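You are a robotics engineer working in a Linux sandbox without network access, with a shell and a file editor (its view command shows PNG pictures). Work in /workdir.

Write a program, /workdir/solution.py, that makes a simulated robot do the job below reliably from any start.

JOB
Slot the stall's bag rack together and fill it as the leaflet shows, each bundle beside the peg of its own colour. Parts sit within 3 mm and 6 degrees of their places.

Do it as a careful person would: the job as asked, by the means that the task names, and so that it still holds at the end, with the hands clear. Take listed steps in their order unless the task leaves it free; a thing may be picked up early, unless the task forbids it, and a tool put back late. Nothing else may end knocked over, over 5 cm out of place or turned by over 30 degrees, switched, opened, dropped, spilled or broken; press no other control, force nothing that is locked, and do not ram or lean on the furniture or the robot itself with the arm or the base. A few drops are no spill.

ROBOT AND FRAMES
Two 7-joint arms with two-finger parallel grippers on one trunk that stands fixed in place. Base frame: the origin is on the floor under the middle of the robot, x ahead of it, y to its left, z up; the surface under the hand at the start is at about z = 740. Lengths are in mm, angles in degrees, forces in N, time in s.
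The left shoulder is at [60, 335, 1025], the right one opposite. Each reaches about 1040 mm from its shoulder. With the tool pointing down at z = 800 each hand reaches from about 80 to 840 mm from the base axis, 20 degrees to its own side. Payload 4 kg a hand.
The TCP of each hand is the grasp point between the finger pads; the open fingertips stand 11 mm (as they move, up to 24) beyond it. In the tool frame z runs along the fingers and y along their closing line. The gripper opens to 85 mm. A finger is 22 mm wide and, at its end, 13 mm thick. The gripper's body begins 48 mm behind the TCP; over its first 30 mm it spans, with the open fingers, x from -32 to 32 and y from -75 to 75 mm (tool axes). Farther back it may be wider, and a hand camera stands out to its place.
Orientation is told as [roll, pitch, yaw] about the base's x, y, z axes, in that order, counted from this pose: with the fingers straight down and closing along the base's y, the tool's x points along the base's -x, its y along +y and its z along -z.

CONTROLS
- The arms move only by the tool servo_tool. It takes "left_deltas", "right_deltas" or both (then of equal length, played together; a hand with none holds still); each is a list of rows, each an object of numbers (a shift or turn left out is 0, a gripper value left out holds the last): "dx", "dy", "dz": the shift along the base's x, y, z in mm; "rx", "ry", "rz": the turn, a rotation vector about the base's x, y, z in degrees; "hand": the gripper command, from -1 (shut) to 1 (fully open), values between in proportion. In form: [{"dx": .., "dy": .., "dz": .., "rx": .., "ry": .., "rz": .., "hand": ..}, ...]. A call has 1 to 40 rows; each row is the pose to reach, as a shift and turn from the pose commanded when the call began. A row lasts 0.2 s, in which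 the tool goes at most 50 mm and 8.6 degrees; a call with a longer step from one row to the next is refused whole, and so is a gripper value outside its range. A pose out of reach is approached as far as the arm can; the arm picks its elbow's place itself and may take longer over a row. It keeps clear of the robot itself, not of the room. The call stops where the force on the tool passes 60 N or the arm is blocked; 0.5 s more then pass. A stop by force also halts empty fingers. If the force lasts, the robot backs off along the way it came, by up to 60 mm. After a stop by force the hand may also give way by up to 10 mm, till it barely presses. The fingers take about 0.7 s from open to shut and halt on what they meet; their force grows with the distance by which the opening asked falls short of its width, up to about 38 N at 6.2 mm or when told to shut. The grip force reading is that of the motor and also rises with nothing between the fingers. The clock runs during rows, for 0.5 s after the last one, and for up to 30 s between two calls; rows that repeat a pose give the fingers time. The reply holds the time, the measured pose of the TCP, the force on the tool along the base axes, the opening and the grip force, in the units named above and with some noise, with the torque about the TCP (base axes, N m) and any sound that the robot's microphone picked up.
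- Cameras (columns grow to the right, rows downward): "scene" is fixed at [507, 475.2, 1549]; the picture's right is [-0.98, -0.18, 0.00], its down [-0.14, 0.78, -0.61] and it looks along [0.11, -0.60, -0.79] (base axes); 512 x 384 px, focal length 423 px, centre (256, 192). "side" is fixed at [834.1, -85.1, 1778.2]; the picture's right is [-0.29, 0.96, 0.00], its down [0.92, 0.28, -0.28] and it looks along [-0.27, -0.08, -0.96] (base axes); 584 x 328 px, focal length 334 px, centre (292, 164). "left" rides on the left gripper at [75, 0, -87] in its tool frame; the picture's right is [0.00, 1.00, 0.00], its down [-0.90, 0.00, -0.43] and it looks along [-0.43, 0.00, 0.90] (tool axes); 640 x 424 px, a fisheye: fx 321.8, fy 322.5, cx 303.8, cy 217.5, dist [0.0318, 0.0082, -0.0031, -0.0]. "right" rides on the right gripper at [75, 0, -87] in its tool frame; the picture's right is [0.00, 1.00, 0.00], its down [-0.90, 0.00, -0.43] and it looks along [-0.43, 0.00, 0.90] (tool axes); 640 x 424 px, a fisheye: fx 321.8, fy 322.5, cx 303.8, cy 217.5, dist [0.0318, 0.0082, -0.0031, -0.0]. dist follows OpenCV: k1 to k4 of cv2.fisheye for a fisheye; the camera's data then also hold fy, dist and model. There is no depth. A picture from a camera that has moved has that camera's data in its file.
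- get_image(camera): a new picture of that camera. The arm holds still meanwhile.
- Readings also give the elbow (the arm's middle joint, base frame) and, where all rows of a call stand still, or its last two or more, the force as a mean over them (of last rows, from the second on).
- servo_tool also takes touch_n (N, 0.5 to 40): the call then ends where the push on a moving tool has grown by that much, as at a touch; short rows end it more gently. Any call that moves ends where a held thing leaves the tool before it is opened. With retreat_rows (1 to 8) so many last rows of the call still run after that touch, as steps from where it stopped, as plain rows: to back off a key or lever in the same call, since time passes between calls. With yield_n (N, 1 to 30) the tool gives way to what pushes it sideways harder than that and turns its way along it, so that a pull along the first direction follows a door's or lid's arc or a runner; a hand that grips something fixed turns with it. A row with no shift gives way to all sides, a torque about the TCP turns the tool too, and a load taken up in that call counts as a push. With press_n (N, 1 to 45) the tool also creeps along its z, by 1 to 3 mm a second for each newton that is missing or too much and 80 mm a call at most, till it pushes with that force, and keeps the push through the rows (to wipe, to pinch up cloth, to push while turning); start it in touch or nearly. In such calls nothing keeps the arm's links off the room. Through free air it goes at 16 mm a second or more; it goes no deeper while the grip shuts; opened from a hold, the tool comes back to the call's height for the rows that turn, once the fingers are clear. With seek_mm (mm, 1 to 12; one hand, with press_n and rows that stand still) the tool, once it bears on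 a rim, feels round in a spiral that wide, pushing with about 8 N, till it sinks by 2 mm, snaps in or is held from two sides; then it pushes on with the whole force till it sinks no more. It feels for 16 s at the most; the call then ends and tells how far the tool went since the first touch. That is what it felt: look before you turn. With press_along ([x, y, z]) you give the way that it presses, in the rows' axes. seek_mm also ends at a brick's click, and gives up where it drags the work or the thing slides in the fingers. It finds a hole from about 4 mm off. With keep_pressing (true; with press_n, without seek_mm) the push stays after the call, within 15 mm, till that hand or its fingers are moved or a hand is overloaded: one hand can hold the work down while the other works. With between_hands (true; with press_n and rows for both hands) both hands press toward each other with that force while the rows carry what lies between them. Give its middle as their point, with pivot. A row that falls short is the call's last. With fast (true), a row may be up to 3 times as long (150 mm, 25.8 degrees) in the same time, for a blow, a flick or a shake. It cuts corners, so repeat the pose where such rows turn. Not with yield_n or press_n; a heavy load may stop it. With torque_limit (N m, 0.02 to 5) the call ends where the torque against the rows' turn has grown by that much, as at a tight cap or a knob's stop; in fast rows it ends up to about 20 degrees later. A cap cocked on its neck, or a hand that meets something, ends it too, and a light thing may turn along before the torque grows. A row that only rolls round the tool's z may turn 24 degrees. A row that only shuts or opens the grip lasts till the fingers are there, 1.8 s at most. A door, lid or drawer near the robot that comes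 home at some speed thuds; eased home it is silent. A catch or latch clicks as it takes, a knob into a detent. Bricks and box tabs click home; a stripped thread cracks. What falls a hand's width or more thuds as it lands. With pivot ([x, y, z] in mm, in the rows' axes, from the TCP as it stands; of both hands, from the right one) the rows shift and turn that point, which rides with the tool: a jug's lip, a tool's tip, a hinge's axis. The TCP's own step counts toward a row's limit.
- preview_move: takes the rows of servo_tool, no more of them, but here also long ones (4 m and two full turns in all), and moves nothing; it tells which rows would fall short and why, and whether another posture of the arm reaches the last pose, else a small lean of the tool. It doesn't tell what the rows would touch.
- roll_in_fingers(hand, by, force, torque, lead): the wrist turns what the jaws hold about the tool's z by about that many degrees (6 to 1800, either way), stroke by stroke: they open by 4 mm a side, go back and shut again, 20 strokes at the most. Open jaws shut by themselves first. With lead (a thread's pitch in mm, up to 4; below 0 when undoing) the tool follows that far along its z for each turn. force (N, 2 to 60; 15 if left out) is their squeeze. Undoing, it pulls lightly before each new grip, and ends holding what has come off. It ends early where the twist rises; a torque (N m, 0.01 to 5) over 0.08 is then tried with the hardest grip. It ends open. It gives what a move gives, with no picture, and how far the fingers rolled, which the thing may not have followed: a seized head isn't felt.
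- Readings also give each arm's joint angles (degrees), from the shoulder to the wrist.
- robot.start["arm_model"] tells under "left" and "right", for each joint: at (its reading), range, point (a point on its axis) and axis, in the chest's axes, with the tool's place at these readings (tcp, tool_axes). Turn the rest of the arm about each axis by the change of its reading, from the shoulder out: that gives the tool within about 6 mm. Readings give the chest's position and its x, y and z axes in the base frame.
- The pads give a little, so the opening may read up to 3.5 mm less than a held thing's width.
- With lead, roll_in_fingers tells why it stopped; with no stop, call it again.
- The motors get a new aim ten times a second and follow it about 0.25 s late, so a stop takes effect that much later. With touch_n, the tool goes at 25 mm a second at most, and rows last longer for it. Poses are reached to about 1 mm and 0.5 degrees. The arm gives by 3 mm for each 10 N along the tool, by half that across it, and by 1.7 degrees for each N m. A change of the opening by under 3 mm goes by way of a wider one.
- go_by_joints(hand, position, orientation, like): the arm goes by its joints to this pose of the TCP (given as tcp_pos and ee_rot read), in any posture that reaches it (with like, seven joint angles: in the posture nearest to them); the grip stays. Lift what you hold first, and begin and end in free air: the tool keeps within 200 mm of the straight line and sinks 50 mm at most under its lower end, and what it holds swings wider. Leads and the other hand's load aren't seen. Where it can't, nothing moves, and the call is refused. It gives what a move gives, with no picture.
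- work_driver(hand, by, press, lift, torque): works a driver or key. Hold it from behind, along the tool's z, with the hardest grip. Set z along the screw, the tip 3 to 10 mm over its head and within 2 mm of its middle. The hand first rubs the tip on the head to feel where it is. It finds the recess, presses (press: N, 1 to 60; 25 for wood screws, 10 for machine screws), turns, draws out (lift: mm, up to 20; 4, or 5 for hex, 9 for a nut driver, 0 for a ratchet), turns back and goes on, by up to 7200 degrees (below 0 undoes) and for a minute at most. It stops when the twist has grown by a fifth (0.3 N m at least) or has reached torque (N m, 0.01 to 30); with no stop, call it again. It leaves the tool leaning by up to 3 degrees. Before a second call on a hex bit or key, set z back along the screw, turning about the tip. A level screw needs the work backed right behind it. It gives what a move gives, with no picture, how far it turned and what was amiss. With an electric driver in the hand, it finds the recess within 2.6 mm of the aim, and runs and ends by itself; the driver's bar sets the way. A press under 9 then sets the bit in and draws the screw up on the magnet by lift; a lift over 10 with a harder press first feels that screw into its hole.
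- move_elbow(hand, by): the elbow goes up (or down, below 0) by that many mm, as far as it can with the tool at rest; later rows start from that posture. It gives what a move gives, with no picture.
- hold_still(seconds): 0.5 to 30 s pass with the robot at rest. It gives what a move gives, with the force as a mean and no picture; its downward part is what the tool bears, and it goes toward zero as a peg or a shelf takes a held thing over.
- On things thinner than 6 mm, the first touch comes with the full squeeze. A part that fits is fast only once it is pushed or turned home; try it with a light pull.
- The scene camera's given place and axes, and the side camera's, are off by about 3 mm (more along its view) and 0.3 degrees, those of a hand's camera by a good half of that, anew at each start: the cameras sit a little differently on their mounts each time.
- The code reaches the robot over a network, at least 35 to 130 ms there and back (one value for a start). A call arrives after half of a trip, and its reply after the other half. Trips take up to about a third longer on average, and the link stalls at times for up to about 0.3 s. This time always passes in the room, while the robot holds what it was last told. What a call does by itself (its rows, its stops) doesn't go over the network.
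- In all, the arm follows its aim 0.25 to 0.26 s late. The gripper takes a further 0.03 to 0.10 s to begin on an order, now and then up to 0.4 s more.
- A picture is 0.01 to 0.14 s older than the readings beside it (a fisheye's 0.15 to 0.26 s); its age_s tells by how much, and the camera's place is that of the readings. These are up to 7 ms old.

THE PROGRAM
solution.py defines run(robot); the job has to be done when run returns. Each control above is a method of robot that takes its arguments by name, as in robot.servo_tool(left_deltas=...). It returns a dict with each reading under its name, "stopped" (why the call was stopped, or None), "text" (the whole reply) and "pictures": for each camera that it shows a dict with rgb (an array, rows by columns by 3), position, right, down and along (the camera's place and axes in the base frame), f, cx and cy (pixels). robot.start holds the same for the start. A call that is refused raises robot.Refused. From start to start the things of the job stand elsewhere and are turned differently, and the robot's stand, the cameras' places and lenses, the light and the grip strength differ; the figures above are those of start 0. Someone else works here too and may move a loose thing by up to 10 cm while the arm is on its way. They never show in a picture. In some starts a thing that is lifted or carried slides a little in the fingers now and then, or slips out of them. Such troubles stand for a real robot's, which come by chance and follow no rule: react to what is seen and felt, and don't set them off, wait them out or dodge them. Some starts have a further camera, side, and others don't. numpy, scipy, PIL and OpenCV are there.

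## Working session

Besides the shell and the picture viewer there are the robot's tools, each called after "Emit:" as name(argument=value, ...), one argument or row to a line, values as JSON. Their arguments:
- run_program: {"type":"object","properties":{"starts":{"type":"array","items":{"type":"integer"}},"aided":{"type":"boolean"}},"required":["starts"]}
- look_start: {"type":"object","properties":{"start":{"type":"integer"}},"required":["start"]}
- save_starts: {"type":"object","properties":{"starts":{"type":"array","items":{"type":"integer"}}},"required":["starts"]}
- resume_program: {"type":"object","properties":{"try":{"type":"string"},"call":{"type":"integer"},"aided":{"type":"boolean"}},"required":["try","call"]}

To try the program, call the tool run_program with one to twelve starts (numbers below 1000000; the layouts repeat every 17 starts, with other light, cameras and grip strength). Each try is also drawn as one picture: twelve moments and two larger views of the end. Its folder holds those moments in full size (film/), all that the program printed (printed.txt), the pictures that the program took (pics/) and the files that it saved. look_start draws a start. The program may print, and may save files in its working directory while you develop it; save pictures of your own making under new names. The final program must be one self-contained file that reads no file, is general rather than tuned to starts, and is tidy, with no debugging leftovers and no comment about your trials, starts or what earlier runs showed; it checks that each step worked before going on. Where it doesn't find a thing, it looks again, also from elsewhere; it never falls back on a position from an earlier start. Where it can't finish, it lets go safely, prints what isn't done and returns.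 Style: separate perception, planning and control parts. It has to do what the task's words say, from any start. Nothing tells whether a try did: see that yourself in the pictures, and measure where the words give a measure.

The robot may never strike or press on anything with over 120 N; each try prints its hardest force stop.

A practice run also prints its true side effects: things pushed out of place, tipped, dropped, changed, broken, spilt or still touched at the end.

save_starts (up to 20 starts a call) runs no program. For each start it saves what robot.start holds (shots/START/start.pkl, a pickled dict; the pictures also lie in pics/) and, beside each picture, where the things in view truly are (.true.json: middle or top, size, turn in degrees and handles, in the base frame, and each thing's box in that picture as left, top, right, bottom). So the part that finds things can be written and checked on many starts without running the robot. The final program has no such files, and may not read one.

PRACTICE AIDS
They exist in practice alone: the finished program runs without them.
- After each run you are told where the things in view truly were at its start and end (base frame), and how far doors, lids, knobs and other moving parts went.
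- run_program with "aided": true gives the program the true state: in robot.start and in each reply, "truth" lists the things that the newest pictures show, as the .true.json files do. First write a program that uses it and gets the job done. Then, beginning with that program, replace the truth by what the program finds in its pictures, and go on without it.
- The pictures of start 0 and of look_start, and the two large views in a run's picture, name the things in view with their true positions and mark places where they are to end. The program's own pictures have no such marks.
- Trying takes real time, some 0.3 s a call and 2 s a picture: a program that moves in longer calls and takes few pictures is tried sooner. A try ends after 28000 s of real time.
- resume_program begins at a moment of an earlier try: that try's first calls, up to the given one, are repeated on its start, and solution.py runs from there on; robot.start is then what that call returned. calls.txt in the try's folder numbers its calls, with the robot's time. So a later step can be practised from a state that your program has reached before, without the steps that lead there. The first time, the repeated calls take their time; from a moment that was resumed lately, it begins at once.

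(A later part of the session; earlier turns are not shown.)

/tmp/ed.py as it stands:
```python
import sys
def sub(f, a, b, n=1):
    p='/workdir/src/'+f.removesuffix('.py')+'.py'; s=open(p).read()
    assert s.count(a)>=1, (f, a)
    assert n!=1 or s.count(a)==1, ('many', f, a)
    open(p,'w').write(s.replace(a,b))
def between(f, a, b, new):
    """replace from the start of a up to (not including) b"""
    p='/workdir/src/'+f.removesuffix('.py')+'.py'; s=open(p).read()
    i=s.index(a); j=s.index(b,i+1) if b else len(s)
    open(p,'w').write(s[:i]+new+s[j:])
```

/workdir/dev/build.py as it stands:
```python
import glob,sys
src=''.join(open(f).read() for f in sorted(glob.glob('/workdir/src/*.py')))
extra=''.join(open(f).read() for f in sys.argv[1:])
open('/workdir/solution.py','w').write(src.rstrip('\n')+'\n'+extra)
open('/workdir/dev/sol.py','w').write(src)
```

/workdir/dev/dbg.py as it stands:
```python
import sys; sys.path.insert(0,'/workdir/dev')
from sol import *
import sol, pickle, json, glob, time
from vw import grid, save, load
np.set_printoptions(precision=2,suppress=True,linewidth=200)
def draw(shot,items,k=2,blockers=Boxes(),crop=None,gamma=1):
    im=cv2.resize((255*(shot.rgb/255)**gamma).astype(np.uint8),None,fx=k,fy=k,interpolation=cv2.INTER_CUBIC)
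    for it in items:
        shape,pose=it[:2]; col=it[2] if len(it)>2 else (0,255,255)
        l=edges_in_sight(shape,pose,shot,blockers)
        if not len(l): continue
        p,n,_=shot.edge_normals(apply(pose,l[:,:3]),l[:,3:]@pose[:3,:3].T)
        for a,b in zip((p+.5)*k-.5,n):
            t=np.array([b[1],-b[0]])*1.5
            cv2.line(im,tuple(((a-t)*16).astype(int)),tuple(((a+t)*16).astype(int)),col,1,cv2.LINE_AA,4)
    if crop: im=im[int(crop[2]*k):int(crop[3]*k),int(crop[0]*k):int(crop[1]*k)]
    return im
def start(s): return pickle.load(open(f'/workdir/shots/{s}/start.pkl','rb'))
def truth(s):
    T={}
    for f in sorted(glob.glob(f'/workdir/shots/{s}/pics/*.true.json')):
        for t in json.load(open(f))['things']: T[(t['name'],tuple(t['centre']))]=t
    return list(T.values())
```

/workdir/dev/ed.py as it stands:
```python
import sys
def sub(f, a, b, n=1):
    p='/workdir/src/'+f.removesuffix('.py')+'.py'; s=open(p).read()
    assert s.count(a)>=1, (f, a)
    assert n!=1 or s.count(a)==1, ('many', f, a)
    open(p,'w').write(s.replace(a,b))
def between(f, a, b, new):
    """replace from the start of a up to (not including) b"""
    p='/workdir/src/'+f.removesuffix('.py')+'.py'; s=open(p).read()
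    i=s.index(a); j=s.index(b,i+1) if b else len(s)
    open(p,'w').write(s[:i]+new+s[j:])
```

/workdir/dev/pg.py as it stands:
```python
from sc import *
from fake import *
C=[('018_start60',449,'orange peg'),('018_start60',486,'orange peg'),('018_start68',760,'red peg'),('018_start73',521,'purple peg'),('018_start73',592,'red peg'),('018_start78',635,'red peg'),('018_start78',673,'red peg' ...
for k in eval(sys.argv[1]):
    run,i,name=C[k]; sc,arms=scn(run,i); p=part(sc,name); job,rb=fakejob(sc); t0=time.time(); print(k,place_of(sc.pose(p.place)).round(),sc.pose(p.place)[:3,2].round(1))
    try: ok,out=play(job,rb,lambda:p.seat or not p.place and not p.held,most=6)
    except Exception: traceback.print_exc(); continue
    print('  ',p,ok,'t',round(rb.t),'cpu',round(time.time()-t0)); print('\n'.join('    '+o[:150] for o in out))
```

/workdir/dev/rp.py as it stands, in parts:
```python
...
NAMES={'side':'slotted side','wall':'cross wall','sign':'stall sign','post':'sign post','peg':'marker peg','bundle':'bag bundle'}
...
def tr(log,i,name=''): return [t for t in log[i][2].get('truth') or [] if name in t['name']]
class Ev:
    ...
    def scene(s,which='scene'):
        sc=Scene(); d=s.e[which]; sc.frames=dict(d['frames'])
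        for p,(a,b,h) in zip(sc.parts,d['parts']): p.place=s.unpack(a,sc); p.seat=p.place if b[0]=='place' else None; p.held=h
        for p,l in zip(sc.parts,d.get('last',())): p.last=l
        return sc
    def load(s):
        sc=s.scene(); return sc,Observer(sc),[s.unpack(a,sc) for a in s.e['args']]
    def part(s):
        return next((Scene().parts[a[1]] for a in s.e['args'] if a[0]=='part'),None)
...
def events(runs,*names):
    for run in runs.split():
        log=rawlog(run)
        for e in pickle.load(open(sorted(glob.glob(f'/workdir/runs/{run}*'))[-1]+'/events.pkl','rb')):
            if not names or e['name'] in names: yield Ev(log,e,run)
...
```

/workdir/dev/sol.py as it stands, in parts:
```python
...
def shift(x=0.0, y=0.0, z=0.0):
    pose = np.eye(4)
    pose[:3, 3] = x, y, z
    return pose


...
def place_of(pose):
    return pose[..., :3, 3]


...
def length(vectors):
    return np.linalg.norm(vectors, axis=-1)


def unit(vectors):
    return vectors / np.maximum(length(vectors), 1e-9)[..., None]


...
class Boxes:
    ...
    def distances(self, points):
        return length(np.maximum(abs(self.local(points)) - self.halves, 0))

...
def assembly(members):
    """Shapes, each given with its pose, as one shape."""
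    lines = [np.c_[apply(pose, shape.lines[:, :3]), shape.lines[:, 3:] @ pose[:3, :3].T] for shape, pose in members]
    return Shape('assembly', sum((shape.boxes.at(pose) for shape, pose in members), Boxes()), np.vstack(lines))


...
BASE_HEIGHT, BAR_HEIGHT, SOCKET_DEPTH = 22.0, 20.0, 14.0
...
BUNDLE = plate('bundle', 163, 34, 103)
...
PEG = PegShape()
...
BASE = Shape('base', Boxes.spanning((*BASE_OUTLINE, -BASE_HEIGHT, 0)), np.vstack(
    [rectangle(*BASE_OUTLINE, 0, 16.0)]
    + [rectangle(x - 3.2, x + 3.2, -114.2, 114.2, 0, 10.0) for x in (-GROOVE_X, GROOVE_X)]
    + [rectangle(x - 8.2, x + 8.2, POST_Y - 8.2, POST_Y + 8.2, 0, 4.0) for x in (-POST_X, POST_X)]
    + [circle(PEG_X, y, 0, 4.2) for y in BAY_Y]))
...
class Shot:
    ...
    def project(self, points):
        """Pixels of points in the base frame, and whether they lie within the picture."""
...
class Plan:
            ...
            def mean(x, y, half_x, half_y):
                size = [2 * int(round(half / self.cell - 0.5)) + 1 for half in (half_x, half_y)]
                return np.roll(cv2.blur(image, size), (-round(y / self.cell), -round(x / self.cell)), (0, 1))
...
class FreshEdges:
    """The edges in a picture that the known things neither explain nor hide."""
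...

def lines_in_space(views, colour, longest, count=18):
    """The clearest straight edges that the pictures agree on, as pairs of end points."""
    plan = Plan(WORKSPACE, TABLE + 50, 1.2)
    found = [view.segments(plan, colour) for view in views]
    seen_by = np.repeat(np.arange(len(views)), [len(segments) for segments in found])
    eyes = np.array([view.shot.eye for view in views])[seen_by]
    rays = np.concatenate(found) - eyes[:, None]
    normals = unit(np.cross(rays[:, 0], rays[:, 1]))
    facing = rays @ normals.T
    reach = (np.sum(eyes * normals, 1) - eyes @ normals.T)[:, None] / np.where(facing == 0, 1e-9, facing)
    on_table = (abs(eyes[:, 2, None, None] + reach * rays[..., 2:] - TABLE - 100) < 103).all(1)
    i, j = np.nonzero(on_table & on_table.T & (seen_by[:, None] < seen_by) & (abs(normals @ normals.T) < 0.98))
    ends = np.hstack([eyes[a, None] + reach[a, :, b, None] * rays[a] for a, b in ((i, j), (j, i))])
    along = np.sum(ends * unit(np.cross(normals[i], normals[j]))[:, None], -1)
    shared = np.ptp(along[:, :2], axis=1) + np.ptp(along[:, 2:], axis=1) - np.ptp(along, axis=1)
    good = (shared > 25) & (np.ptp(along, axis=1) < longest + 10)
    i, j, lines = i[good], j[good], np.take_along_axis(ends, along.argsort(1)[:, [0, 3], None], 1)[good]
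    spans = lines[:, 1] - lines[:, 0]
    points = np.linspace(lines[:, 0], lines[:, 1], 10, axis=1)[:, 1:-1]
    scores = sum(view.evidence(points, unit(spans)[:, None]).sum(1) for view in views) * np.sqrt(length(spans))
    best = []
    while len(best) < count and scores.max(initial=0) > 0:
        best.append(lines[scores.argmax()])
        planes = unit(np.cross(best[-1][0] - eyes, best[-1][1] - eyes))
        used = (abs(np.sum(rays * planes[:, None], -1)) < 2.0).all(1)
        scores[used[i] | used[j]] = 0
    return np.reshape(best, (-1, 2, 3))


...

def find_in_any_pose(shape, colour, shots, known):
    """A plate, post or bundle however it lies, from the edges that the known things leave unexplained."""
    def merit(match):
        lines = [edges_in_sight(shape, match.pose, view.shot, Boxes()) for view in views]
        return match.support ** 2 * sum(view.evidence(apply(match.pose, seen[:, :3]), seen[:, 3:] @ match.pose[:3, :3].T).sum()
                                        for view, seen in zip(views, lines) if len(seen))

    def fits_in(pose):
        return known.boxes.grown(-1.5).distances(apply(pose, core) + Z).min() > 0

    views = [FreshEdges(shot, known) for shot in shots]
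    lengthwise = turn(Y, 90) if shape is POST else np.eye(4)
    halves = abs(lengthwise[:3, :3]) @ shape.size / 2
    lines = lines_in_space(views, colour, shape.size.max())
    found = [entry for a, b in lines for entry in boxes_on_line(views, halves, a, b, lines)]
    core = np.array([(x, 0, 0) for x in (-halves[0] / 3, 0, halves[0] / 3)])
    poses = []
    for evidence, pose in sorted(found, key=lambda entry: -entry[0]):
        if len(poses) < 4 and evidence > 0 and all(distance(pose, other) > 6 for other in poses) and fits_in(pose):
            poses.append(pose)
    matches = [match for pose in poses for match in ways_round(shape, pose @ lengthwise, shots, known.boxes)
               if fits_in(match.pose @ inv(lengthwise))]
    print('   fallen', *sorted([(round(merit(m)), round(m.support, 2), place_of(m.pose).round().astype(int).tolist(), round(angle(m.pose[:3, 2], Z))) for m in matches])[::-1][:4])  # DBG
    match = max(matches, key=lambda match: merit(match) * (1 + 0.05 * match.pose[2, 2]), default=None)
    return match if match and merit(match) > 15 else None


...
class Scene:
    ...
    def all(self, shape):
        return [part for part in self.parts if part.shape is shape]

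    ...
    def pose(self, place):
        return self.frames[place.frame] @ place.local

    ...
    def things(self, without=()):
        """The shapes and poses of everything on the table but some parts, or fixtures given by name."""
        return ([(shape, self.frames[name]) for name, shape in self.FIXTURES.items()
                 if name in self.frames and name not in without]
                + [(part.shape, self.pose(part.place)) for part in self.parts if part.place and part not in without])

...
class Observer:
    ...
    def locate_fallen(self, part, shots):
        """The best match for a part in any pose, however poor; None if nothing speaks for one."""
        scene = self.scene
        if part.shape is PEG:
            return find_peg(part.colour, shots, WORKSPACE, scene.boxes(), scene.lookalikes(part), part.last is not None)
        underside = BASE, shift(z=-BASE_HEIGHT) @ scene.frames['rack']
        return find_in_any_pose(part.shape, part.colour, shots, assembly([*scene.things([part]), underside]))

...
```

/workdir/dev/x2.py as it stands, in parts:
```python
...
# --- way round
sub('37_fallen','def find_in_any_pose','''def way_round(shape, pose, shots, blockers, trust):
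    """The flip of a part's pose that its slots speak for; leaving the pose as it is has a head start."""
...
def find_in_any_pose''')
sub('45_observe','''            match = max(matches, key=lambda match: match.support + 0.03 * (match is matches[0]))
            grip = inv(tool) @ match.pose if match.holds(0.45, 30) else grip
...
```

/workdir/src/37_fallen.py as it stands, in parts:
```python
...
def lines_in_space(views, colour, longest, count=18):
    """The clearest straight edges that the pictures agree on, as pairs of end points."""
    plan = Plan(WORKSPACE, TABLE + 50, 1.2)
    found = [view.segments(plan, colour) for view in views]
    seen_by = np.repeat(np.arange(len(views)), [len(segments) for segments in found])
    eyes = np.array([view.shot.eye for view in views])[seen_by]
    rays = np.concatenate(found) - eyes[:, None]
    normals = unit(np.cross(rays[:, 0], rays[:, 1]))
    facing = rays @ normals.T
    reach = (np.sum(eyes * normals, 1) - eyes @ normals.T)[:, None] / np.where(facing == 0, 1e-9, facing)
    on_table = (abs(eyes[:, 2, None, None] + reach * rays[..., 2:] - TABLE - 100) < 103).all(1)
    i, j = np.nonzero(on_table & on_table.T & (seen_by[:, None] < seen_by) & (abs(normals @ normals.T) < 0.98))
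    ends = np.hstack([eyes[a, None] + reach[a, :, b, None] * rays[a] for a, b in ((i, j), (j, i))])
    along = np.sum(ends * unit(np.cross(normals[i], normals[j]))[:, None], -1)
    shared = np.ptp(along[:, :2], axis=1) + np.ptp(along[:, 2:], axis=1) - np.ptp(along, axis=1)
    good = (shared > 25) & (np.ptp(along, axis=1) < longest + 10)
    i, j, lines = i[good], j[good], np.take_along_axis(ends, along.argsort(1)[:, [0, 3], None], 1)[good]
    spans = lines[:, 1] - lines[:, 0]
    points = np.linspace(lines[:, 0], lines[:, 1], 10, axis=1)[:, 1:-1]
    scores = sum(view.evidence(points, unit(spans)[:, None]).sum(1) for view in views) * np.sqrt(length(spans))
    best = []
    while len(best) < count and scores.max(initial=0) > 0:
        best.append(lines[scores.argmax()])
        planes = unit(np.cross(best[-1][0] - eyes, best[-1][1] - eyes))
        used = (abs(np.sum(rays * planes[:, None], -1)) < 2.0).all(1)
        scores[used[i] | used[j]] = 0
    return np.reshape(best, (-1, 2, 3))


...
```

```bash
cd /workdir/dev; export OMP_NUM_THREADS=1; pkill -f pg.py; cat > c5.py <<'E'
from rp import *
import builtins
want=eval(sys.argv[1]); out=[]
sol.print=lambda *a,**k:out.append(' '.join(map(str,a)))
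for run,idx in want.items():
  for ev in events(run,'find_fallen','locate_fallen'):
    if ev.i not in idx or ev.part().shape is PEG: continue
    sc,ob,args=ev.load(); p=args[0]; shots=args[1]+(args[2] if len(args)>2 else [])
    ts=[t for j in range(ev.i,max(ev.i-30,0),-1) for t in tr(ev.log,j,NAMES[p.shape.name]) if p.shape is not BUNDLE or p.colour in t['name']]
    seated=[place_of(sc.pose(q.place)) for q in sc.parts if q.place]
    ts=[t for t in ts if min(length(t['centre']-s) for s in seated)>6][:1]
    t0=time.time(); m=ob.locate_fallen(p,shots)
    print(run,ev.i,p,len(shots),'err',m and ts and round(length(place_of(m.pose)-ts[0]['centre'])),m and round(m.support,2),'%.0fs'%(time.time()-t0),out[-1][:150],flush=True)
E
python3 - <<'E'
from ed import *
sub('37_fallen','''def lines_in_space(views, colour, longest, count=18):
    """The clearest straight edges that the pictures agree on, as pairs of end points."""''','''def lines_in_space(views, colour, longest, known, near, count=22):
    """The clearest straight edges that the pictures agree on, as pairs of end points.

    Those far from a likely spot count for less, and so do those drawn on the known things.
    """''')
sub('37_fallen','''    best = []
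    while len(best)''','''    scores *= np.where(known.distances(points.reshape(-1, 3)).min(1).reshape(points.shape[:2]).mean(1) < 2.5, 0.25, 1)
    scores *= 1 if near is None else np.exp(-(length((lines.mean(1) - near)[:, :2]) / 300) ** 2)
    best = []
    while len(best)''')
sub('37_fallen','def find_in_any_pose(shape, colour, shots, known):','def find_in_any_pose(shape, colour, shots, known, near):')
sub('37_fallen','lines_in_space(views, colour, shape.size.max())','lines_in_space(views, colour, shape.size.max(), known.boxes, near)')
sub('45_observe','''        return find_in_any_pose(part.shape, part.colour, shots, assembly([*scene.things([part]), underside]))''','''        known, near = assembly([*scene.things([part]), underside]), None if part.last is None else place_of(part.last)
        return find_in_any_pose(part.shape, part.colour, shots, known, near)''')
E
cd ..; python3 dev/build.py dev/wrap.py; cd dev
(timeout 550 python3 c5.py "{'018_start60':[128],'018_start68':[163],'018_start70':[604],'018_start73':[198],'018_start80':[417,899],'019_start91':[225]}" > /tmp/c5b.txt 2>&1 &); timeout 550 python3 c5.py "{'019_start97':[644,656,669],'019_start95':[652,661]}"; cat /tmp/c5b.txt
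```

```text
019_start97 644 post 11 err 319 0.62 26s    fallen (18, 0.66, [698, -170, 747], 88) (18, 0.62, [606, 163, 761], 88) (16, 0.63, [606, 167, 761], 92) (15, 0.59, [606, 165, 761], 92)
019_start97 656 post 17 err 334 0.57 36s    fallen (36, 0.57, [609, 175, 747], 91) (34, 0.55, [609, 173, 748], 89) (31, 0.64, [696, -215, 745], 89) (30, 0.53, [609, 177, 748], 91)
019_start97 669 post 17 err 231 0.52 33s    fallen (21, 0.52, [735, -219, 817], 90) (18, 0.51, [735, -218, 817], 90) (15, 0.53, [696, -215, 746], 92) (11, 0.51, [735, -218, 817], 90)
019_start95 652 post 11 err 1 0.78 27s    fallen (92, 0.78, [753, 22, 749], 90) (88, 0.82, [753, 22, 749], 90) (64, 0.78, [753, 22, 749], 90) (59, 0.72, [753, 22, 749], 90)
019_start95 661 post 15 err 1 0.85 29s    fallen (203, 0.85, [754, 22, 749], 90) (203, 0.82, [754, 22, 749], 90) (138, 0.8, [754, 22, 749], 90) (130, 0.76, [753, 22, 749], 90)
018_start60 128 wall 11 err 0 0.86 29s    fallen (123, 0.86, [479, 151, 778], 4) (122, 0.86, [479, 151, 778], 4) (70, 0.71, [479, 151, 778], 176) (69, 0.71, [479, 151, 778], 176)
018_start68 163 wall 11 err 1 0.76 31s    fallen (79, 0.76, [527, -59, 809], 90) (49, 0.68, [527, -59, 809], 91) (13, 0.41, [366, -292, 744], 101) (10, 0.36, [367, -295, 746], 84)
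018_start70 604 sign 11 err 1 0.82 28s    fallen (120, 0.82, [637, -72, 756], 72) (117, 0.8, [638, -72, 756], 71) (52, 0.59, [638, -72, 755], 110) (50, 0.59, [638, -72, 755], 109)
018_start73 198 wall 11 err 2 0.84 29s    fallen (93, 0.84, [316, 167, 811], 13) (61, 0.73, [316, 167, 811], 167) (32, 0.6, [295, 168, 817], 41) (29, 0.62, [306, 166, 812], 23)
018_start80 417 wall 11 err 358 0.68 33s    fallen (28, 0.68, [717, -137, 780], 149) (25, 0.49, [219, -265, 750], 112) (25, 0.49, [219, -265, 750], 68) (13, 0.47, [717, -138, 785], 35)
```

```bash
cd /workdir/dev; export OMP_NUM_THREADS=1; cat /tmp/c5b.txt | tail -2; cat > c6.py <<'E'
from rp import *
ev=[e for e in events('019_start97','find_fallen') if e.i==669][0]
sc,ob,(p,shots,closer)=ev.load()
t=[t for t in tr(ev.log,668,'post')]; print([(x['centre'],x['tilt'],x.get('turn')) for x in t]); print(t[0].keys())
underside = BASE, shift(z=-BASE_HEIGHT) @ sc.frames['rack']
known=assembly([*sc.things([p]), underside])
views=[FreshEdges(s,known) for s in shots+closer]
L=lines_in_space(views,'wood',140,known.boxes,place_of(p.last),60)
for a,b in L: print(a.round(),b.round(),round(length(a-b)))
ims=[]
for s in closer:
    u,v=s.project(np.array([520,-136,832.]))[0]; u=int(np.clip(u,110,530)); v=int(np.clip(v,110,314))
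    ims.append(cv2.resize(s.rgb[v-110:v+110,u-110:u+110],None,fx=2,fy=2))
while len(ims)<6: ims.append(ims[0]*0)
cv2.imwrite('/workdir/v/a.png',np.vstack([np.hstack(ims[:3]),np.hstack(ims[3:6])])[...,::-1])
E
python3 c6.py
```

```text
018_start73 198 wall 11 err 2 0.84 29s    fallen (93, 0.84, [316, 167, 811], 13) (61, 0.73, [316, 167, 811], 167) (32, 0.6, [295, 168, 817], 41) (29, 0.62, [306, 166, 812], 23)
018_start80 417 wall 11 err 358 0.68 33s    fallen (28, 0.68, [717, -137, 780], 149) (25, 0.49, [219, -265, 750], 112) (25, 0.49, [219, -265, 750], 68) (13, 0.47, [717, -138, 785], 35)
[([542.0, -4.0, 818.0], 0, None), ([520.0, -136.0, 832.0], 8, None)]
dict_keys(['name', 'centre', 'size', 'yaw', 'tilt', 'foot_top_z'])
[ 691. -177.  759.] [ 686. -236.  758.] 59
[ 719. -242.  815.] [ 686. -239.  757.] 67
[ 479. -143.  771.] [474.  -1. 769.] 142
[ 724. -183.  817.] [ 692. -179.  758.] 67
[ 726. -180.  817.] [ 720. -241.  816.] 61
[ 572. -199.  754.] [568. -60. 756.] 139
[ 534. -128.  779.] [518. -10. 758.] 121
[ 474. -144.  762.] [475.   4. 785.] 150
[424.   1. 769.] [ 427. -142.  771.] 143
[ 595. -294.  749.] [ 447. -293.  748.] 148
[ 475. -140.  789.] [471.   6. 790.] 145
[ 536. -127.  789.] [520.  14. 762.] 144
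[ 529. -126.  778.] [527. -15. 779.] 111
[ 720. -240.  814.] [ 692. -188.  847.] 68
[ 695. -226.  777.] [ 701. -187.  775.] 39
[ 600. -299.  756.] [ 601. -249.  764.] 50
[ 249. -321.  740.] [ 248. -183.  740.] 138
[ 426. -145.  786.] [422.   4. 788.] 149
[ 427. -157.  842.] [424. -20. 843.] 137
[ 711. -183.  794.] [ 709. -224.  793.] 41
[ 601. -219.  759.] [ 603. -293.  755.] 74
[461. -86. 839.] [ 461. -169.  825.] 84
[ 424. -135.  792.] [419.  14. 787.] 148
[ 716. -232.  821.] [ 684. -230.  763.] 67
[529.  -9. 789.] [ 526. -122.  778.] 113
[ 681. -241.  845.] [ 726. -183.  814.] 80
[ 698. -225.  791.] [ 702. -175.  792.] 51
[ 447. -362.  847.] [ 466. -424.  848.] 65
[ 512. -145.  836.] [ 506. -146.  882.] 47
[ 411. -114.  832.] [ 412. -170.  829.] 55
[520. -11. 781.] [ 527. -122.  789.] 112
[ 385. -107.  865.] [381.  13. 863.] 120
[ 472. -419.  851.] [ 453. -357.  853.] 65
[369.  93. 747.] [294.  93. 748.] 75
[ 503. -154.  826.] [ 468. -154.  827.] 35
[538.  91. 809.] [417.  88. 811.] 121
[ 696. -228.  802.] [ 700. -187.  801.] 41
[ 482. -428.  860.] [ 461. -360.  859.] 72
[ 693. -180.  757.] [ 689. -237.  757.] 57
[ 694. -178.  755.] [ 727. -181.  817.] 71
[ 526. -128.  860.] [ 520. -129.  904.] 44
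[ 472. -349.  855.] [ 473. -352.  749.] 106
[ 454. -359.  748.] [ 452. -356.  847.] 99
[617.  98. 754.] [612. 247. 759.] 149
[372.  17. 888.] [377. -66. 890.] 83
[ 453. -361.  847.] [ 473. -425.  847.] 67
[ 479. -425.  851.] [ 460. -363.  851.] 65
[606.  71. 755.] [614. 139. 737.] 71
[ 688. -238.  750.] [ 723. -241.  813.] 72
[ 468. -351.  860.] [ 468. -351.  800.] 60
[702. -76. 757.] [ 712. -112.  782.] 45
[ 474. -350.  854.] [ 490. -414.  851.] 67
[701. -77. 758.] [715. -37. 776.] 46
[ 487. -377.  836.] [ 487. -378.  778.] 58
[584. 177. 814.] [584.  93. 813.] 83
[ 487. -414.  857.] [ 468. -354.  857.] 62
[ 380. -164.  841.] [ 415. -164.  840.] 35
[ 483. -358.  869.] [ 501. -420.  868.] 64
[ 417. -150.  816.] [ 428. -138.  782.] 38
[ 427. -391.  869.] [ 432. -448.  887.] 60
```

View /workdir/v/a.png

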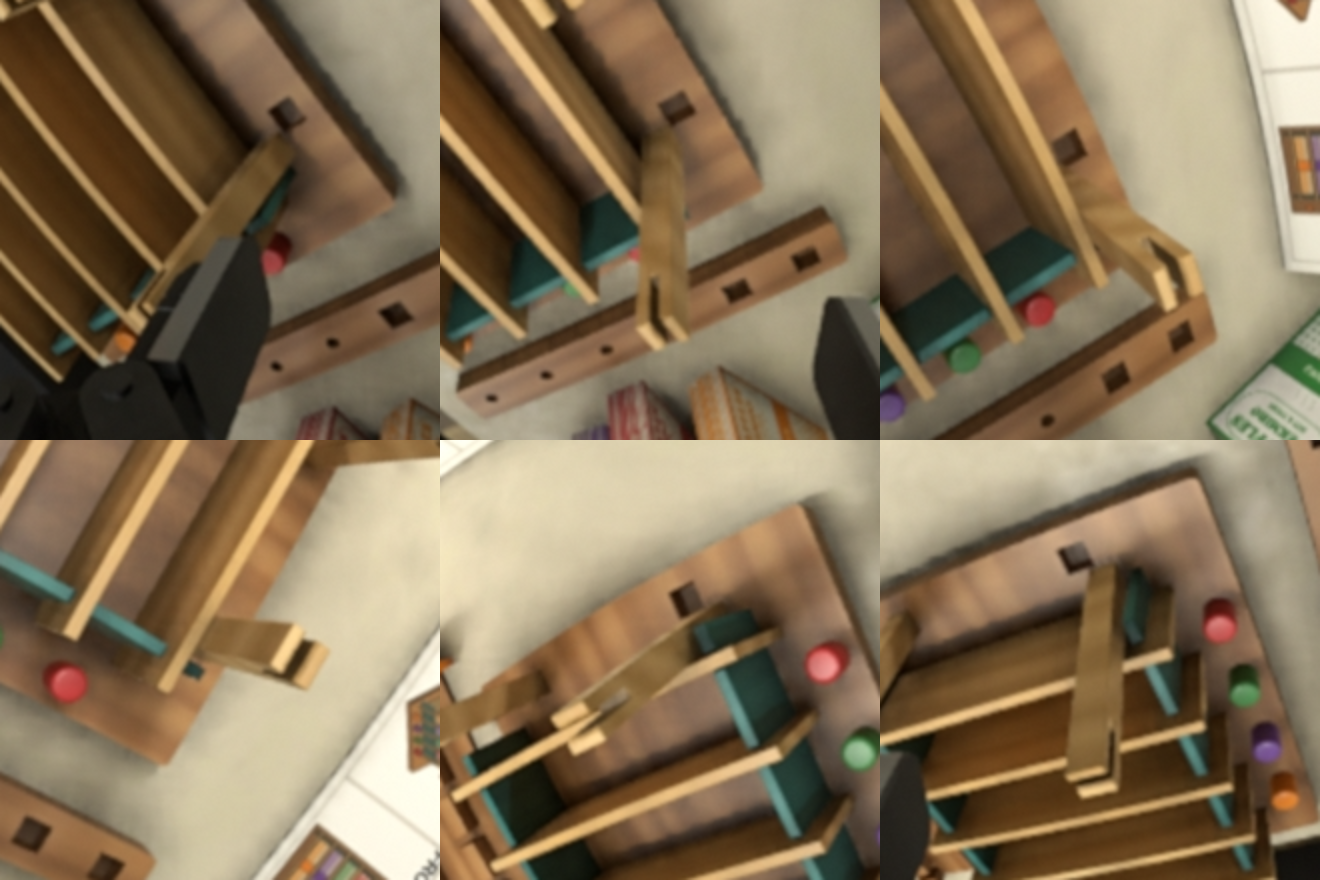

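```bash
cd /workdir/dev; export OMP_NUM_THREADS=1; python3 - <<'E'
from ed import *
sub('37_fallen','known, near, count=22):','known, near, count=15):')
sub('37_fallen','''    Those far from a likely spot count for less, and so do those drawn on the known things.
''','''    Those drawn on the known things count for less. As many again are taken from near a likely spot, steep ones first,
    of which pictures from above show only short pieces.
''')
between('37_fallen','    scores *= 1 if near is None','    return np.reshape(best','''    likely = 1 if near is None else np.exp(-(length((lines.mean(1) - near)[:, :2]) / 130) ** 2) * (1 + 3 * unit(spans)[:, 2] ** 2)
    best = []
    for weights in [1] * count + [likely] * count:
        if scores.max(initial=0) > 0:
            best.append(lines[np.argmax(scores * weights)])
            planes = unit(np.cross(best[-1][0] - eyes, best[-1][1] - eyes))
            used = (abs(np.sum(rays * planes[:, None], -1)) < 2.0).all(1)
            scores[used[i] | used[j]] = 0
''')
E
sed -n 40,80p ../src/37_fallen.py; cat ed.py; cd ..; python3 dev/build.py dev/wrap.py; cd dev
(timeout 550 python3 c5.py "{'018_start68':[163],'018_start80':[417,429,899]}" > /tmp/c5b.txt 2>&1 &); timeout 550 python3 c5.py "{'019_start97':[644,656,669]}"; sleep 30; cat /tmp/c5b.txt
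```

```text
        painted = np.max([sample(paint, self.shot.project(points + side)[0]).mean(1) for side in (-across, across)], 0)
        pixels, inside = self.shot.project(points)
        return ends[(painted > 0.3) & ((inside & (sample(self.depth, pixels) > 1)).mean(1) > 0.6)]


def lines_in_space(views, colour, longest, known, near, count=15):
    """The clearest straight edges that the pictures agree on, as pairs of end points.

    Those drawn on the known things count for less. As many again are taken from near a likely spot, steep ones first,
    of which pictures from above show only short pieces.
    """
    plan = Plan(WORKSPACE, TABLE + 50, 1.2)
    found = [view.segments(plan, colour) for view in views]
    seen_by = np.repeat(np.arange(len(views)), [len(segments) for segments in found])
    eyes = np.array([view.shot.eye for view in views])[seen_by]
    rays = np.concatenate(found) - eyes[:, None]
    normals = unit(np.cross(rays[:, 0], rays[:, 1]))
    facing = rays @ normals.T
    reach = (np.sum(eyes * normals, 1) - eyes @ normals.T)[:, None] / np.where(facing == 0, 1e-9, facing)
    on_table = (abs(eyes[:, 2, None, None] + reach * rays[..., 2:] - TABLE - 100) < 103).all(1)
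    i, j = np.nonzero(on_table & on_table.T & (seen_by[:, None] < seen_by) & (abs(normals @ normals.T) < 0.98))
    ends = np.hstack([eyes[a, None] + reach[a, :, b, None] * rays[a] for a, b in ((i, j), (j, i))])
    along = np.sum(ends * unit(np.cross(normals[i], normals[j]))[:, None], -1)
    shared = np.ptp(along[:, :2], axis=1) + np.ptp(along[:, 2:], axis=1) - np.ptp(along, axis=1)
    good = (shared > 25) & (np.ptp(along, axis=1) < longest + 10)
    i, j, lines = i[good], j[good], np.take_along_axis(ends, along.argsort(1)[:, [0, 3], None], 1)[good]
    spans = lines[:, 1] - lines[:, 0]
    points = np.linspace(lines[:, 0], lines[:, 1], 10, axis=1)[:, 1:-1]
    scores = sum(view.evidence(points, unit(spans)[:, None]).sum(1) for view in views) * np.sqrt(length(spans))
    scores *= np.where(known.distances(points.reshape(-1, 3)).min(1).reshape(points.shape[:2]).mean(1) < 2.5, 0.25, 1)
    likely = 1 if near is None else np.exp(-(length((lines.mean(1) - near)[:, :2]) / 130) ** 2) * (1 + 3 * unit(spans)[:, 2] ** 2)
    best = []
    for weights in [1] * count + [likely] * count:
        if scores.max(initial=0) > 0:
            best.append(lines[np.argmax(scores * weights)])
            planes = unit(np.cross(best[-1][0] - eyes, best[-1][1] - eyes))
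            used = (abs(np.sum(rays * planes[:, None], -1)) < 2.0).all(1)
            scores[used[i] | used[j]] = 0
    return np.reshape(best, (-1, 2, 3))


import sys
def sub(f, a, b, n=1):
    p='/workdir/src/'+f.removesuffix('.py')+'.py'; s=open(p).read()
    assert s.count(a)>=1, (f, a)
    assert n!=1 or s.count(a)==1, ('many', f, a)
    open(p,'w').write(s.replace(a,b))
def between(f, a, b, new):
    """replace from the start of a up to (not including) b"""
    p='/workdir/src/'+f.removesuffix('.py')+'.py'; s=open(p).read()
    i=s.index(a); j=s.index(b,i+1) if b else len(s)
    open(p,'w').write(s[:i]+new+s[j:])
019_start97 644 post 11 err 319 0.62 11s    fallen (18, 0.66, [698, -170, 747], 88) (18, 0.62, [606, 163, 761], 88) (16, 0.63, [606, 167, 761], 92) (15, 0.59, [606, 165, 761], 92)
019_start97 656 post 17 err 334 0.57 17s    fallen (36, 0.57, [609, 175, 747], 91) (34, 0.55, [609, 173, 748], 89) (31, 0.64, [696, -215, 745], 89) (30, 0.53, [609, 177, 748], 91)
019_start97 669 post 17 err 1 0.77 18s    fallen (88, 0.77, [521, -136, 832], 8) (58, 0.72, [521, -136, 833], 172) (23, 0.62, [521, -136, 833], 172) (15, 0.55, [521, -136, 833], 8)
018_start68 163 wall 11 err 1 0.76 14s    fallen (79, 0.76, [527, -59, 809], 90) (49, 0.68, [527, -59, 809], 91) (14, 0.42, [366, -292, 744], 101) (10, 0.37, [367, -295, 745], 84)
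018_start80 417 wall 11 err 438 0.49 15s    fallen (25, 0.49, [219, -265, 750], 112) (25, 0.49, [219, -265, 750], 68) (12, 0.59, [353, 175, 777], 5) (10, 0.59, [353, 174, 777], 175)
018_start80 429 wall 16 err 404 0.46 21s    fallen (18, 0.46, [726, -189, 754], 92) (17, 0.54, [714, -137, 783], 148) (16, 0.35, [236, -270, 767], 18) (14, 0.49, [714, -137, 783], 31)
018_start80 899 post 11 err 3 0.61 11s    fallen (23, 0.61, [551, -66, 772], 91) (20, 0.53, [551, -65, 774], 89) (18, 0.53, [551, -65, 774], 90) (14, 0.51, [551, -65, 773], 89)
```

```bash
cd /workdir/runs; for r in 01[6-9]_*; do grep -B1 -h "FOUND" $r/dbg.txt 2>/dev/null | grep -A1 "fallen" | grep -v "^--" | sed -E 's/np.float64//g' | cut -c1-75 | paste - - | sed "s/^/$r /" ; done | cut -c1-175
```

```text
016_start40 [103]    fallen (256, 0.85, [711, 175, 779], 0) (254, 0.84, [711, 175, 779]	[103] FOUND side (array([711., 175., 779.]), array([-0., -0.,  1.]), 'stand
016_start40 [232]    fallen (83, 0.91, [588, 3, 742], 87) (67, 0.85, [587, 3, 743], 92)	[232] FOUND wall (array([588.,   3., 742.]), array([ 0.  , -1.  ,  0.05]), 
016_start40 [363]    fallen (266, 0.83, [604, 21, 824], 94) (179, 0.75, [604, 21, 824],	[363] FOUND wall (array([604.,  21., 824.]), array([-0.07,  1.  , -0.06]), 
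016_start51 [70]    fallen (259, 0.77, [665, 11, 792], 113) (192, 0.69, [664, 11, 789],	[70] FOUND side (array([665.,  11., 792.]), array([-0.19, -0.9 , -0.39]), '
016_start51 [127]    fallen (280, 0.82, [689, 11, 764], 88) (63, 0.55, [689, 11, 763], 	[127] FOUND side (array([689.,  11., 764.]), array([-0.  , -1.  ,  0.03]), 
016_start51 [174]    fallen (363, 0.84, [598, -54, 768], 91) (363, 0.84, [598, -54, 768	[174] FOUND wall (array([598., -54., 768.]), array([-0.04, -1.  , -0.01]), 
016_start51 [294]    fallen (289, 0.89, [626, -149, 809], 66) (171, 0.76, [626, -149, 8	[294] FOUND wall (array([ 626., -149.,  809.]), array([ 0.31, -0.86,  0.4 ]
016_start51 [385]    fallen (336, 0.82, [493, 93, 764], 91) (334, 0.82, [493, 93, 764],	[385] FOUND wall (array([493.,  93., 764.]), array([ 0.  ,  1.  , -0.02]), 
016_start53 [68]    fallen (351, 0.8, [477, -92, 765], 90) (347, 0.8, [477, -92, 765], 	[68] FOUND side (array([477., -92., 765.]), array([-0., -1.,  0.]), 'table'
016_start53 [192]    fallen (322, 0.91, [399, 126, 778], 0) (170, 0.75, [399, 126, 778]	[192] FOUND wall (array([399., 126., 778.]), array([ 0., -0.,  1.]), 'stand
016_start53 [263]    fallen (183, 0.76, [454, 5, 767], 35) (85, 0.59, [454, 5, 766], 14	[263] FOUND wall (array([454.,   5., 767.]), array([ 0.  , -0.57,  0.82]), 
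016_start53 [336]    fallen (186, 0.76, [464, -59, 815], 12) (102, 0.63, [464, -59, 815	[336] FOUND wall (array([464., -59., 815.]), array([0.21, 0.  , 0.98]), 'ta
016_start53 [348]    fallen (154, 0.77, [453, 17, 759], 54) (69, 0.63, [453, 17, 759], 	[348] FOUND wall (array([453.,  17., 759.]), array([ 0.  , -0.81,  0.59]), 
016_start54 [68]    fallen (169, 0.73, [631, 342, 785], 40) (105, 0.63, [632, 342, 783]	[68] FOUND side (array([631., 342., 785.]), array([-0.  ,  0.64,  0.77]), '
016_start56 [91]    fallen (283, 0.79, [551, 273, 779], 0) (183, 0.71, [551, 273, 779],	[91] FOUND side (array([551., 273., 779.]), array([0., 0., 1.]), 'stand', F
016_start56 [136]    fallen (138, 0.74, [421, 146, 785], 45) (30, 0.55, [421, 146, 785]	[136] FOUND side (array([421., 146., 785.]), array([ 0.01, -0.71,  0.71]), 
016_start56 [182]    fallen (416, 0.82, [433, 129, 764], 90) (110, 0.54, [433, 129, 764	[182] FOUND side (array([433., 129., 764.]), array([ 0.  , -1.  ,  0.01]), 
017_start57 [486]    fallen (109, 0.82, [750, -175, 832], 0) (58, 0.72, [750, -175, 832	[486] FOUND post (array([ 750., -175.,  832.]), array([ 0., -0.,  1.]), 'ta
017_start57 [1114]    fallen (311, 0.84, [704, 174, 781], 14) (177, 0.68, [704, 173, 78	[1114] FOUND sign (array([704., 174., 781.]), array([-0.  , -0.24,  0.97]),
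017_start57 [1384]    fallen (4, 0.32, [673, -381, 829], 62) (-1, 0.34, [681, -378, 815	[1384] FOUND sign None
017_start59 [472]    fallen (177, 0.83, [611, -202, 832], 0) (103, 0.76, [611, -202, 83	[472] FOUND post (array([ 611., -202.,  832.]), array([-0.,  0.,  1.]), 'ta
017_start59 [1626]    fallen (324, 0.77, [643, 176, 780], 4) (180, 0.64, [658, 176, 779	[1626] FOUND sign (array([643., 176., 780.]), array([0.  , 0.06, 1.  ]), 's
017_start59 [2739]    fallen (293, 0.74, [594, 173, 783], 14) (293, 0.73, [594, 173, 78	[2739] FOUND sign (array([594., 173., 783.]), array([ 0.  , -0.24,  0.97]),
017_start59 [3317]    fallen (204, 0.62, [593, 177, 780], 14) (157, 0.58, [594, 177, 77	[3317] FOUND sign None
017_start60 [478]    fallen (245, 0.82, [609, -227, 768], 90) (245, 0.79, [609, -227, 7	[478] FOUND post (array([ 609., -227.,  768.]), array([ 0.01, -1.  , -0.  ]
017_start60 [1331]    fallen (324, 0.82, [742, 209, 764], 89) (124, 0.62, [742, 208, 76	[1331] FOUND sign (array([742., 209., 764.]), array([-0.  ,  1.  ,  0.02]),
017_start60 [1622]    fallen (450, 0.8, [607, 386, 741], 91) (153, 0.56, [607, 386, 741	[1622] FOUND sign (array([607., 386., 741.]), array([ 0.  , -1.  , -0.01]),
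017_start60 [1814]    fallen (294, 0.85, [694, 223, 782], 14) (293, 0.84, [694, 223, 78	[1814] FOUND sign (array([694., 223., 782.]), array([-0.  , -0.24,  0.97]),
017_start60 [1931]    fallen (380, 0.8, [574, 224, 781], 14) (193, 0.62, [574, 224, 780	[1931] FOUND sign (array([574., 224., 781.]), array([-0.  ,  0.24,  0.97]),
017_start60 [2506]    fallen (263, 0.8, [694, 224, 781], 14) (162, 0.68, [693, 224, 781	[2506] FOUND sign (array([694., 224., 781.]), array([-0.  , -0.25,  0.97]),
017_start60 [2598]    fallen (305, 0.84, [698, 231, 781], 4) (303, 0.84, [698, 230, 781	[2598] FOUND sign (array([698., 231., 781.]), array([-0.  ,  0.06,  1.  ]),
017_start60 [2912]    fallen (441, 0.88, [739, 372, 742], 91) (153, 0.62, [739, 372, 74	[2912] FOUND sign (array([739., 372., 742.]), array([ 0.  ,  1.  , -0.02]),
017_start60 [2953]    fallen (318, 0.83, [745, 410, 742], 91) (109, 0.57, [745, 411, 74	[2953] FOUND sign (array([745., 410., 742.]), array([ 0.  ,  1.  , -0.01]),
017_start60 [3059]    fallen (371, 0.77, [723, -314, 824], 33) (173, 0.58, [723, -314, 	[3059] FOUND sign (array([ 723., -314.,  824.]), array([0.55, 0.  , 0.83]),
017_start60 [3259]    fallen (284, 0.8, [719, 187, 764], 89) (276, 0.79, [719, 187, 764	[3259] FOUND sign (array([719., 187., 764.]), array([-0.  , -1.  ,  0.02]),
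017_start64 [479]    fallen (331, 0.83, [632, -324, 748], 90) (304, 0.87, [632, -324, 7	[479] FOUND post (array([ 632., -324.,  748.]), array([ 0.02, -1.  , -0.  ]
017_start64 [531]    fallen (293, 0.88, [641, -410, 748], 90) (273, 0.81, [641, -410, 7	[531] FOUND post (array([ 641., -410.,  748.]), array([ 1., -0.,  0.]), 'ta
017_start64 [645]    fallen (523, 0.89, [513, 134, 774], 88) (519, 0.89, [513, 134, 774	[645] FOUND sign (array([513., 134., 774.]), array([0.13, 0.99, 0.04]), 'ta
017_start64 [821]    fallen (205, 0.89, [579, -72, 824], 7) (202, 0.89, [579, -72, 824]	[821] FOUND purple bundle (array([579., -72., 824.]), array([-0.12,  0.  , 
017_start66 [404]    fallen (160, 0.86, [820, 58, 760], 100) (133, 0.8, [819, 58, 760],	[404] FOUND post (array([820.,  58., 760.]), array([-0.98, -0.06, -0.17]), 
017_start66 [510]    fallen (431, 0.9, [750, 268, 763], 92) (149, 0.65, [751, 268, 763]	[510] FOUND sign (array([750., 268., 763.]), array([ 0.  ,  1.  , -0.03]), 
017_start66 [675]    fallen (229, 0.84, [600, 22, 838], 160) (227, 0.83, [600, 22, 838]	[675] FOUND purple bundle (array([600.,  22., 838.]), array([0.34, 0.  , 0.
017_start66 [749]    fallen (426, 0.87, [603, 452, 756], 90) (423, 0.87, [603, 452, 756	[749] FOUND purple bundle (array([603., 452., 756.]), array([0.01, 1.  , 0.
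017_start68 [115]    fallen (193, 0.88, [585, 107, 765], 90) (186, 0.86, [585, 107, 765	[115] FOUND wall (array([585., 107., 765.]), array([-0.01,  1.  ,  0.  ]), 
017_start68 [186]    fallen (262, 0.91, [541, 124, 778], 0) (147, 0.75, [541, 124, 778]	[186] FOUND wall (array([541., 124., 778.]), array([-0.  , -0.01,  1.  ]), 
017_start68 [523]    fallen (121, 0.78, [687, -128, 770], 90) (114, 0.81, [687, -128, 7	[523] FOUND post (array([ 687., -128.,  770.]), array([ 0.04, -1.  , -0.  ]
017_start68 [931]    fallen (294, 0.89, [580, 325, 746], 90) (286, 0.88, [580, 325, 746	[931] FOUND post (array([580., 325., 746.]), array([ 0.,  1., -0.]), 'table
017_start68 [1164]    fallen (244, 0.88, [699, -480, 747], 90) (229, 0.88, [699, -480, 	[1164] FOUND post (array([ 699., -480.,  747.]), array([-0.,  1.,  0.]), 't
017_start68 [1175]    fallen (132, 0.85, [691, -111, 769], 90) (115, 0.77, [691, -111, 	[1175] FOUND post (array([ 691., -111.,  769.]), array([-1.  , -0.02,  0.  
017_start68 [1398]    fallen (251, 0.88, [695, -525, 747], 90) (232, 0.88, [695, -525, 	[1398] FOUND post (array([ 695., -525.,  747.]), array([-0.01, -1.  ,  0.  
017_start68 [1410]    fallen (147, 0.84, [695, -105, 769], 90) (145, 0.83, [695, -105, 	[1410] FOUND post (array([ 695., -105.,  769.]), array([-1.,  0.,  0.]), 't
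017_start68 [1630]    fallen (235, 0.83, [648, 323, 745], 90) (222, 0.82, [648, 323, 74	[1630] FOUND post (array([648., 323., 745.]), array([-0.02, -1.  ,  0.  ]),
017_start68 [1674]    fallen (352, 0.85, [743, -127, 754], 69) (348, 0.85, [743, -127, 	[1674] FOUND sign (array([ 743., -127.,  754.]), array([-0.  ,  0.94,  0.35
017_start68 [1740]    fallen (344, 0.85, [685, -320, 811], 0) (342, 0.85, [685, -320, 8	[1740] FOUND green bundle (array([ 685., -320.,  811.]), array([-0., -0.,  
017_start68 [1817]    fallen (503, 0.86, [522, -473, 757], 89) (498, 0.86, [522, -473, 	[1817] FOUND purple bundle (array([ 522., -473.,  757.]), array([-0.  , -1.
018_start60 [141]    fallen (310, 0.87, [479, 151, 779], 4) (193, 0.74, [479, 151, 779]	[141] FOUND wall (array([479., 151., 779.]), array([0.  , 0.08, 1.  ]), 'st
018_start60 [252]    fallen (344, 0.84, [470, 136, 748], 96) (341, 0.84, [470, 136, 748	[252] FOUND wall (array([470., 136., 748.]), array([ 0.01, -0.99, -0.1 ]), 
018_start68 [176]    fallen (253, 0.8, [527, -59, 808], 90) (251, 0.81, [527, -59, 808]	[176] FOUND wall (array([527., -59., 808.]), array([-0.42,  0.91,  0.  ]), 
018_start68 [224]    fallen (201, 0.73, [489, -72, 804], 93) (131, 0.66, [489, -72, 804	[224] FOUND wall (array([489., -72., 804.]), array([ 0.37, -0.93, -0.05]), 
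018_start68 [345]    fallen (305, 0.81, [488, 124, 765], 90) (302, 0.81, [488, 124, 765	[345] FOUND wall (array([488., 124., 765.]), array([-0.  ,  1.  ,  0.01]), 
018_start68 [394]    fallen (293, 0.81, [488, 116, 765], 90) (193, 0.73, [488, 116, 765	[394] FOUND wall (array([488., 116., 765.]), array([-0., -1.,  0.]), 'table
018_start70 [93]    fallen (332, 0.83, [472, -56, 764], 90) (64, 0.51, [472, -56, 764],	[93] FOUND side (array([472., -56., 765.]), array([ 0., -1.,  0.]), 'table'
018_start70 [203]    fallen (328, 0.91, [360, 120, 778], 0) (192, 0.75, [360, 120, 778]	[203] FOUND wall (array([360., 120., 778.]), array([-0.,  0.,  1.]), 'stand
018_start70 [615]    fallen (372, 0.85, [638, -72, 756], 72) (160, 0.63, [638, -72, 756	[615] FOUND sign (array([638., -72., 757.]), array([-0.04, -0.95,  0.32]), 
018_start73 [213]    fallen (260, 0.85, [316, 167, 811], 13) (259, 0.85, [316, 167, 811	[213] FOUND wall (array([316., 167., 812.]), array([ 0.23, -0.01,  0.97]), 
018_start73 [264]    fallen (313, 0.89, [315, 192, 805], 13) (313, 0.89, [315, 192, 805	[264] FOUND wall (array([315., 192., 806.]), array([-0.22,  0.01,  0.98]), 
018_start76 [93]    fallen (356, 0.84, [583, 151, 765], 90) (353, 0.83, [583, 151, 765]	[93] FOUND side (array([583., 151., 765.]), array([ 0.  ,  1.  , -0.01]), '
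018_start76 [105]    fallen (288, 0.85, [477, 175, 778], 6) (146, 0.69, [477, 175, 778]	[105] FOUND wall (array([477., 175., 778.]), array([-0.  , -0.11,  0.99]), 
018_start76 [151]    fallen (235, 0.72, [587, 140, 765], 89) (66, 0.52, [587, 140, 765]	[151] FOUND side (array([587., 140., 766.]), array([-0.01, -1.  ,  0.01]), 
018_start76 [684]    fallen (238, 0.75, [610, 35, 798], 7) (226, 0.73, [610, 35, 797], 	[684] FOUND sign (array([610.,  35., 798.]), array([-0.  ,  0.11,  0.99]), 
018_start78 [280]    fallen (331, 0.85, [608, 158, 764], 90) (65, 0.56, [608, 158, 764]	[280] FOUND side (array([608., 158., 765.]), array([0.  , 1.  , 0.01]), 'ta
018_start80 [442]    fallen (61, 0.6, [454, 100, 809], 43) (42, 0.46, [218, -322, 748],	[442] FOUND wall None
018_start80 [486]    fallen (211, 0.88, [464, 103, 814], 23) (108, 0.73, [464, 103, 814	[486] FOUND wall (array([464., 103., 815.]), array([-0.39, -0.03,  0.92]), 
018_start80 [911]    fallen (140, 0.83, [549, -67, 770], 90) (123, 0.77, [549, -66, 770	[911] FOUND post (array([549., -67., 770.]), array([-1., -0.,  0.]), 'table
018_start80 [956]    fallen (169, 0.74, [541, 47, 769], 103) (168, 0.79, [541, 47, 769]	[956] FOUND post (array([541.,  47., 769.]), array([-0.97, -0.03,  0.22]), 
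018_start80 [1002]    fallen (205, 0.8, [547, 59, 766], 101) (189, 0.79, [547, 59, 767]	[1002] FOUND post (array([547.,  59., 767.]), array([ 0.08,  0.98, -0.19]),
018_start80 [1344]    fallen (392, 0.82, [554, 174, 782], 4) (391, 0.83, [554, 174, 782	[1344] FOUND sign (array([554., 174., 782.]), array([-0.  , -0.07,  1.  ]),
019_start89 [291]    fallen (273, 0.81, [659, 272, 780], 0) (185, 0.73, [659, 272, 780]	[291] FOUND side (array([659., 272., 780.]), array([-0., -0.,  1.]), 'stand
019_start91 [237]    fallen (237, 0.83, [572, 154, 784], 43) (234, 0.83, [572, 154, 784	[237] FOUND wall (array([572., 154., 784.]), array([-0.  , -0.68,  0.73]), 
019_start92 [276]    fallen (343, 0.9, [399, 225, 778], 0) (176, 0.74, [399, 225, 777],	[276] FOUND wall (array([399., 225., 778.]), array([-0.,  0.,  1.]), 'stand
019_start92 [531]    fallen (175, 0.86, [571, -210, 816], 10) (127, 0.82, [571, -209, 8	[531] FOUND post (array([ 571., -210.,  816.]), array([0.17, 0.  , 0.99]), 
019_start95 [661]    fallen (203, 0.85, [754, 22, 749], 90) (203, 0.82, [754, 22, 749],	[661] FOUND post (array([754.,  22., 749.]), array([ 0.03, -1.  ,  0.  ]), 
019_start95 [728]    fallen (187, 0.84, [753, 12, 748], 90) (184, 0.82, [753, 12, 748],	[728] FOUND post (array([753.,  12., 748.]), array([-0.03,  1.  ,  0.  ]), 
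019_start95 [771]    fallen (232, 0.88, [753, 11, 748], 90) (221, 0.85, [753, 11, 748],	[771] FOUND post (array([753.,  11., 748.]), array([-0.02,  1.  ,  0.  ]), 
019_start95 [813]    fallen (191, 0.85, [753, 9, 748], 90) (182, 0.81, [753, 9, 748], 9	[813] FOUND post (array([753.,   9., 748.]), array([-0.02,  1.  ,  0.  ]), 
019_start95 [855]    fallen (210, 0.9, [724, -43, 747], 90) (206, 0.83, [724, -43, 748]	[855] FOUND post (array([724., -43., 748.]), array([-1.  , -0.01,  0.  ]), 
019_start97 [669]    fallen (51, 0.92, [705, -170, 756], 90) (51, 0.92, [705, -170, 756	[669] FOUND post (array([ 705., -170.,  756.]), array([-0.75, -0.67,  0.  ]
019_start97 [714]    fallen (20, 0.5, [517, -63, 774], 90) (17, 0.46, [517, -63, 774], 	[714] FOUND post None
019_start97 [759]    fallen (35, 0.61, [696, -216, 746], 88) (28, 0.64, [695, -216, 745	[759] FOUND post None
019_start97 [791]    fallen (15, 0.53, [466, -69, 775], 88) (15, 0.52, [734, -219, 817]	[791] FOUND post None
019_start97 [840]    fallen (25, 0.54, [518, -81, 772], 91) (25, 0.54, [517, -63, 772],	[840] FOUND post None
019_start97 [882]    fallen (30, 0.55, [630, -573, 748], 91) (28, 0.54, [636, -573, 747	[882] FOUND post None
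019_start97 [928]    fallen (21, 0.54, [596, 161, 799], 91) (19, 0.53, [596, 160, 799],	[928] FOUND post None
```

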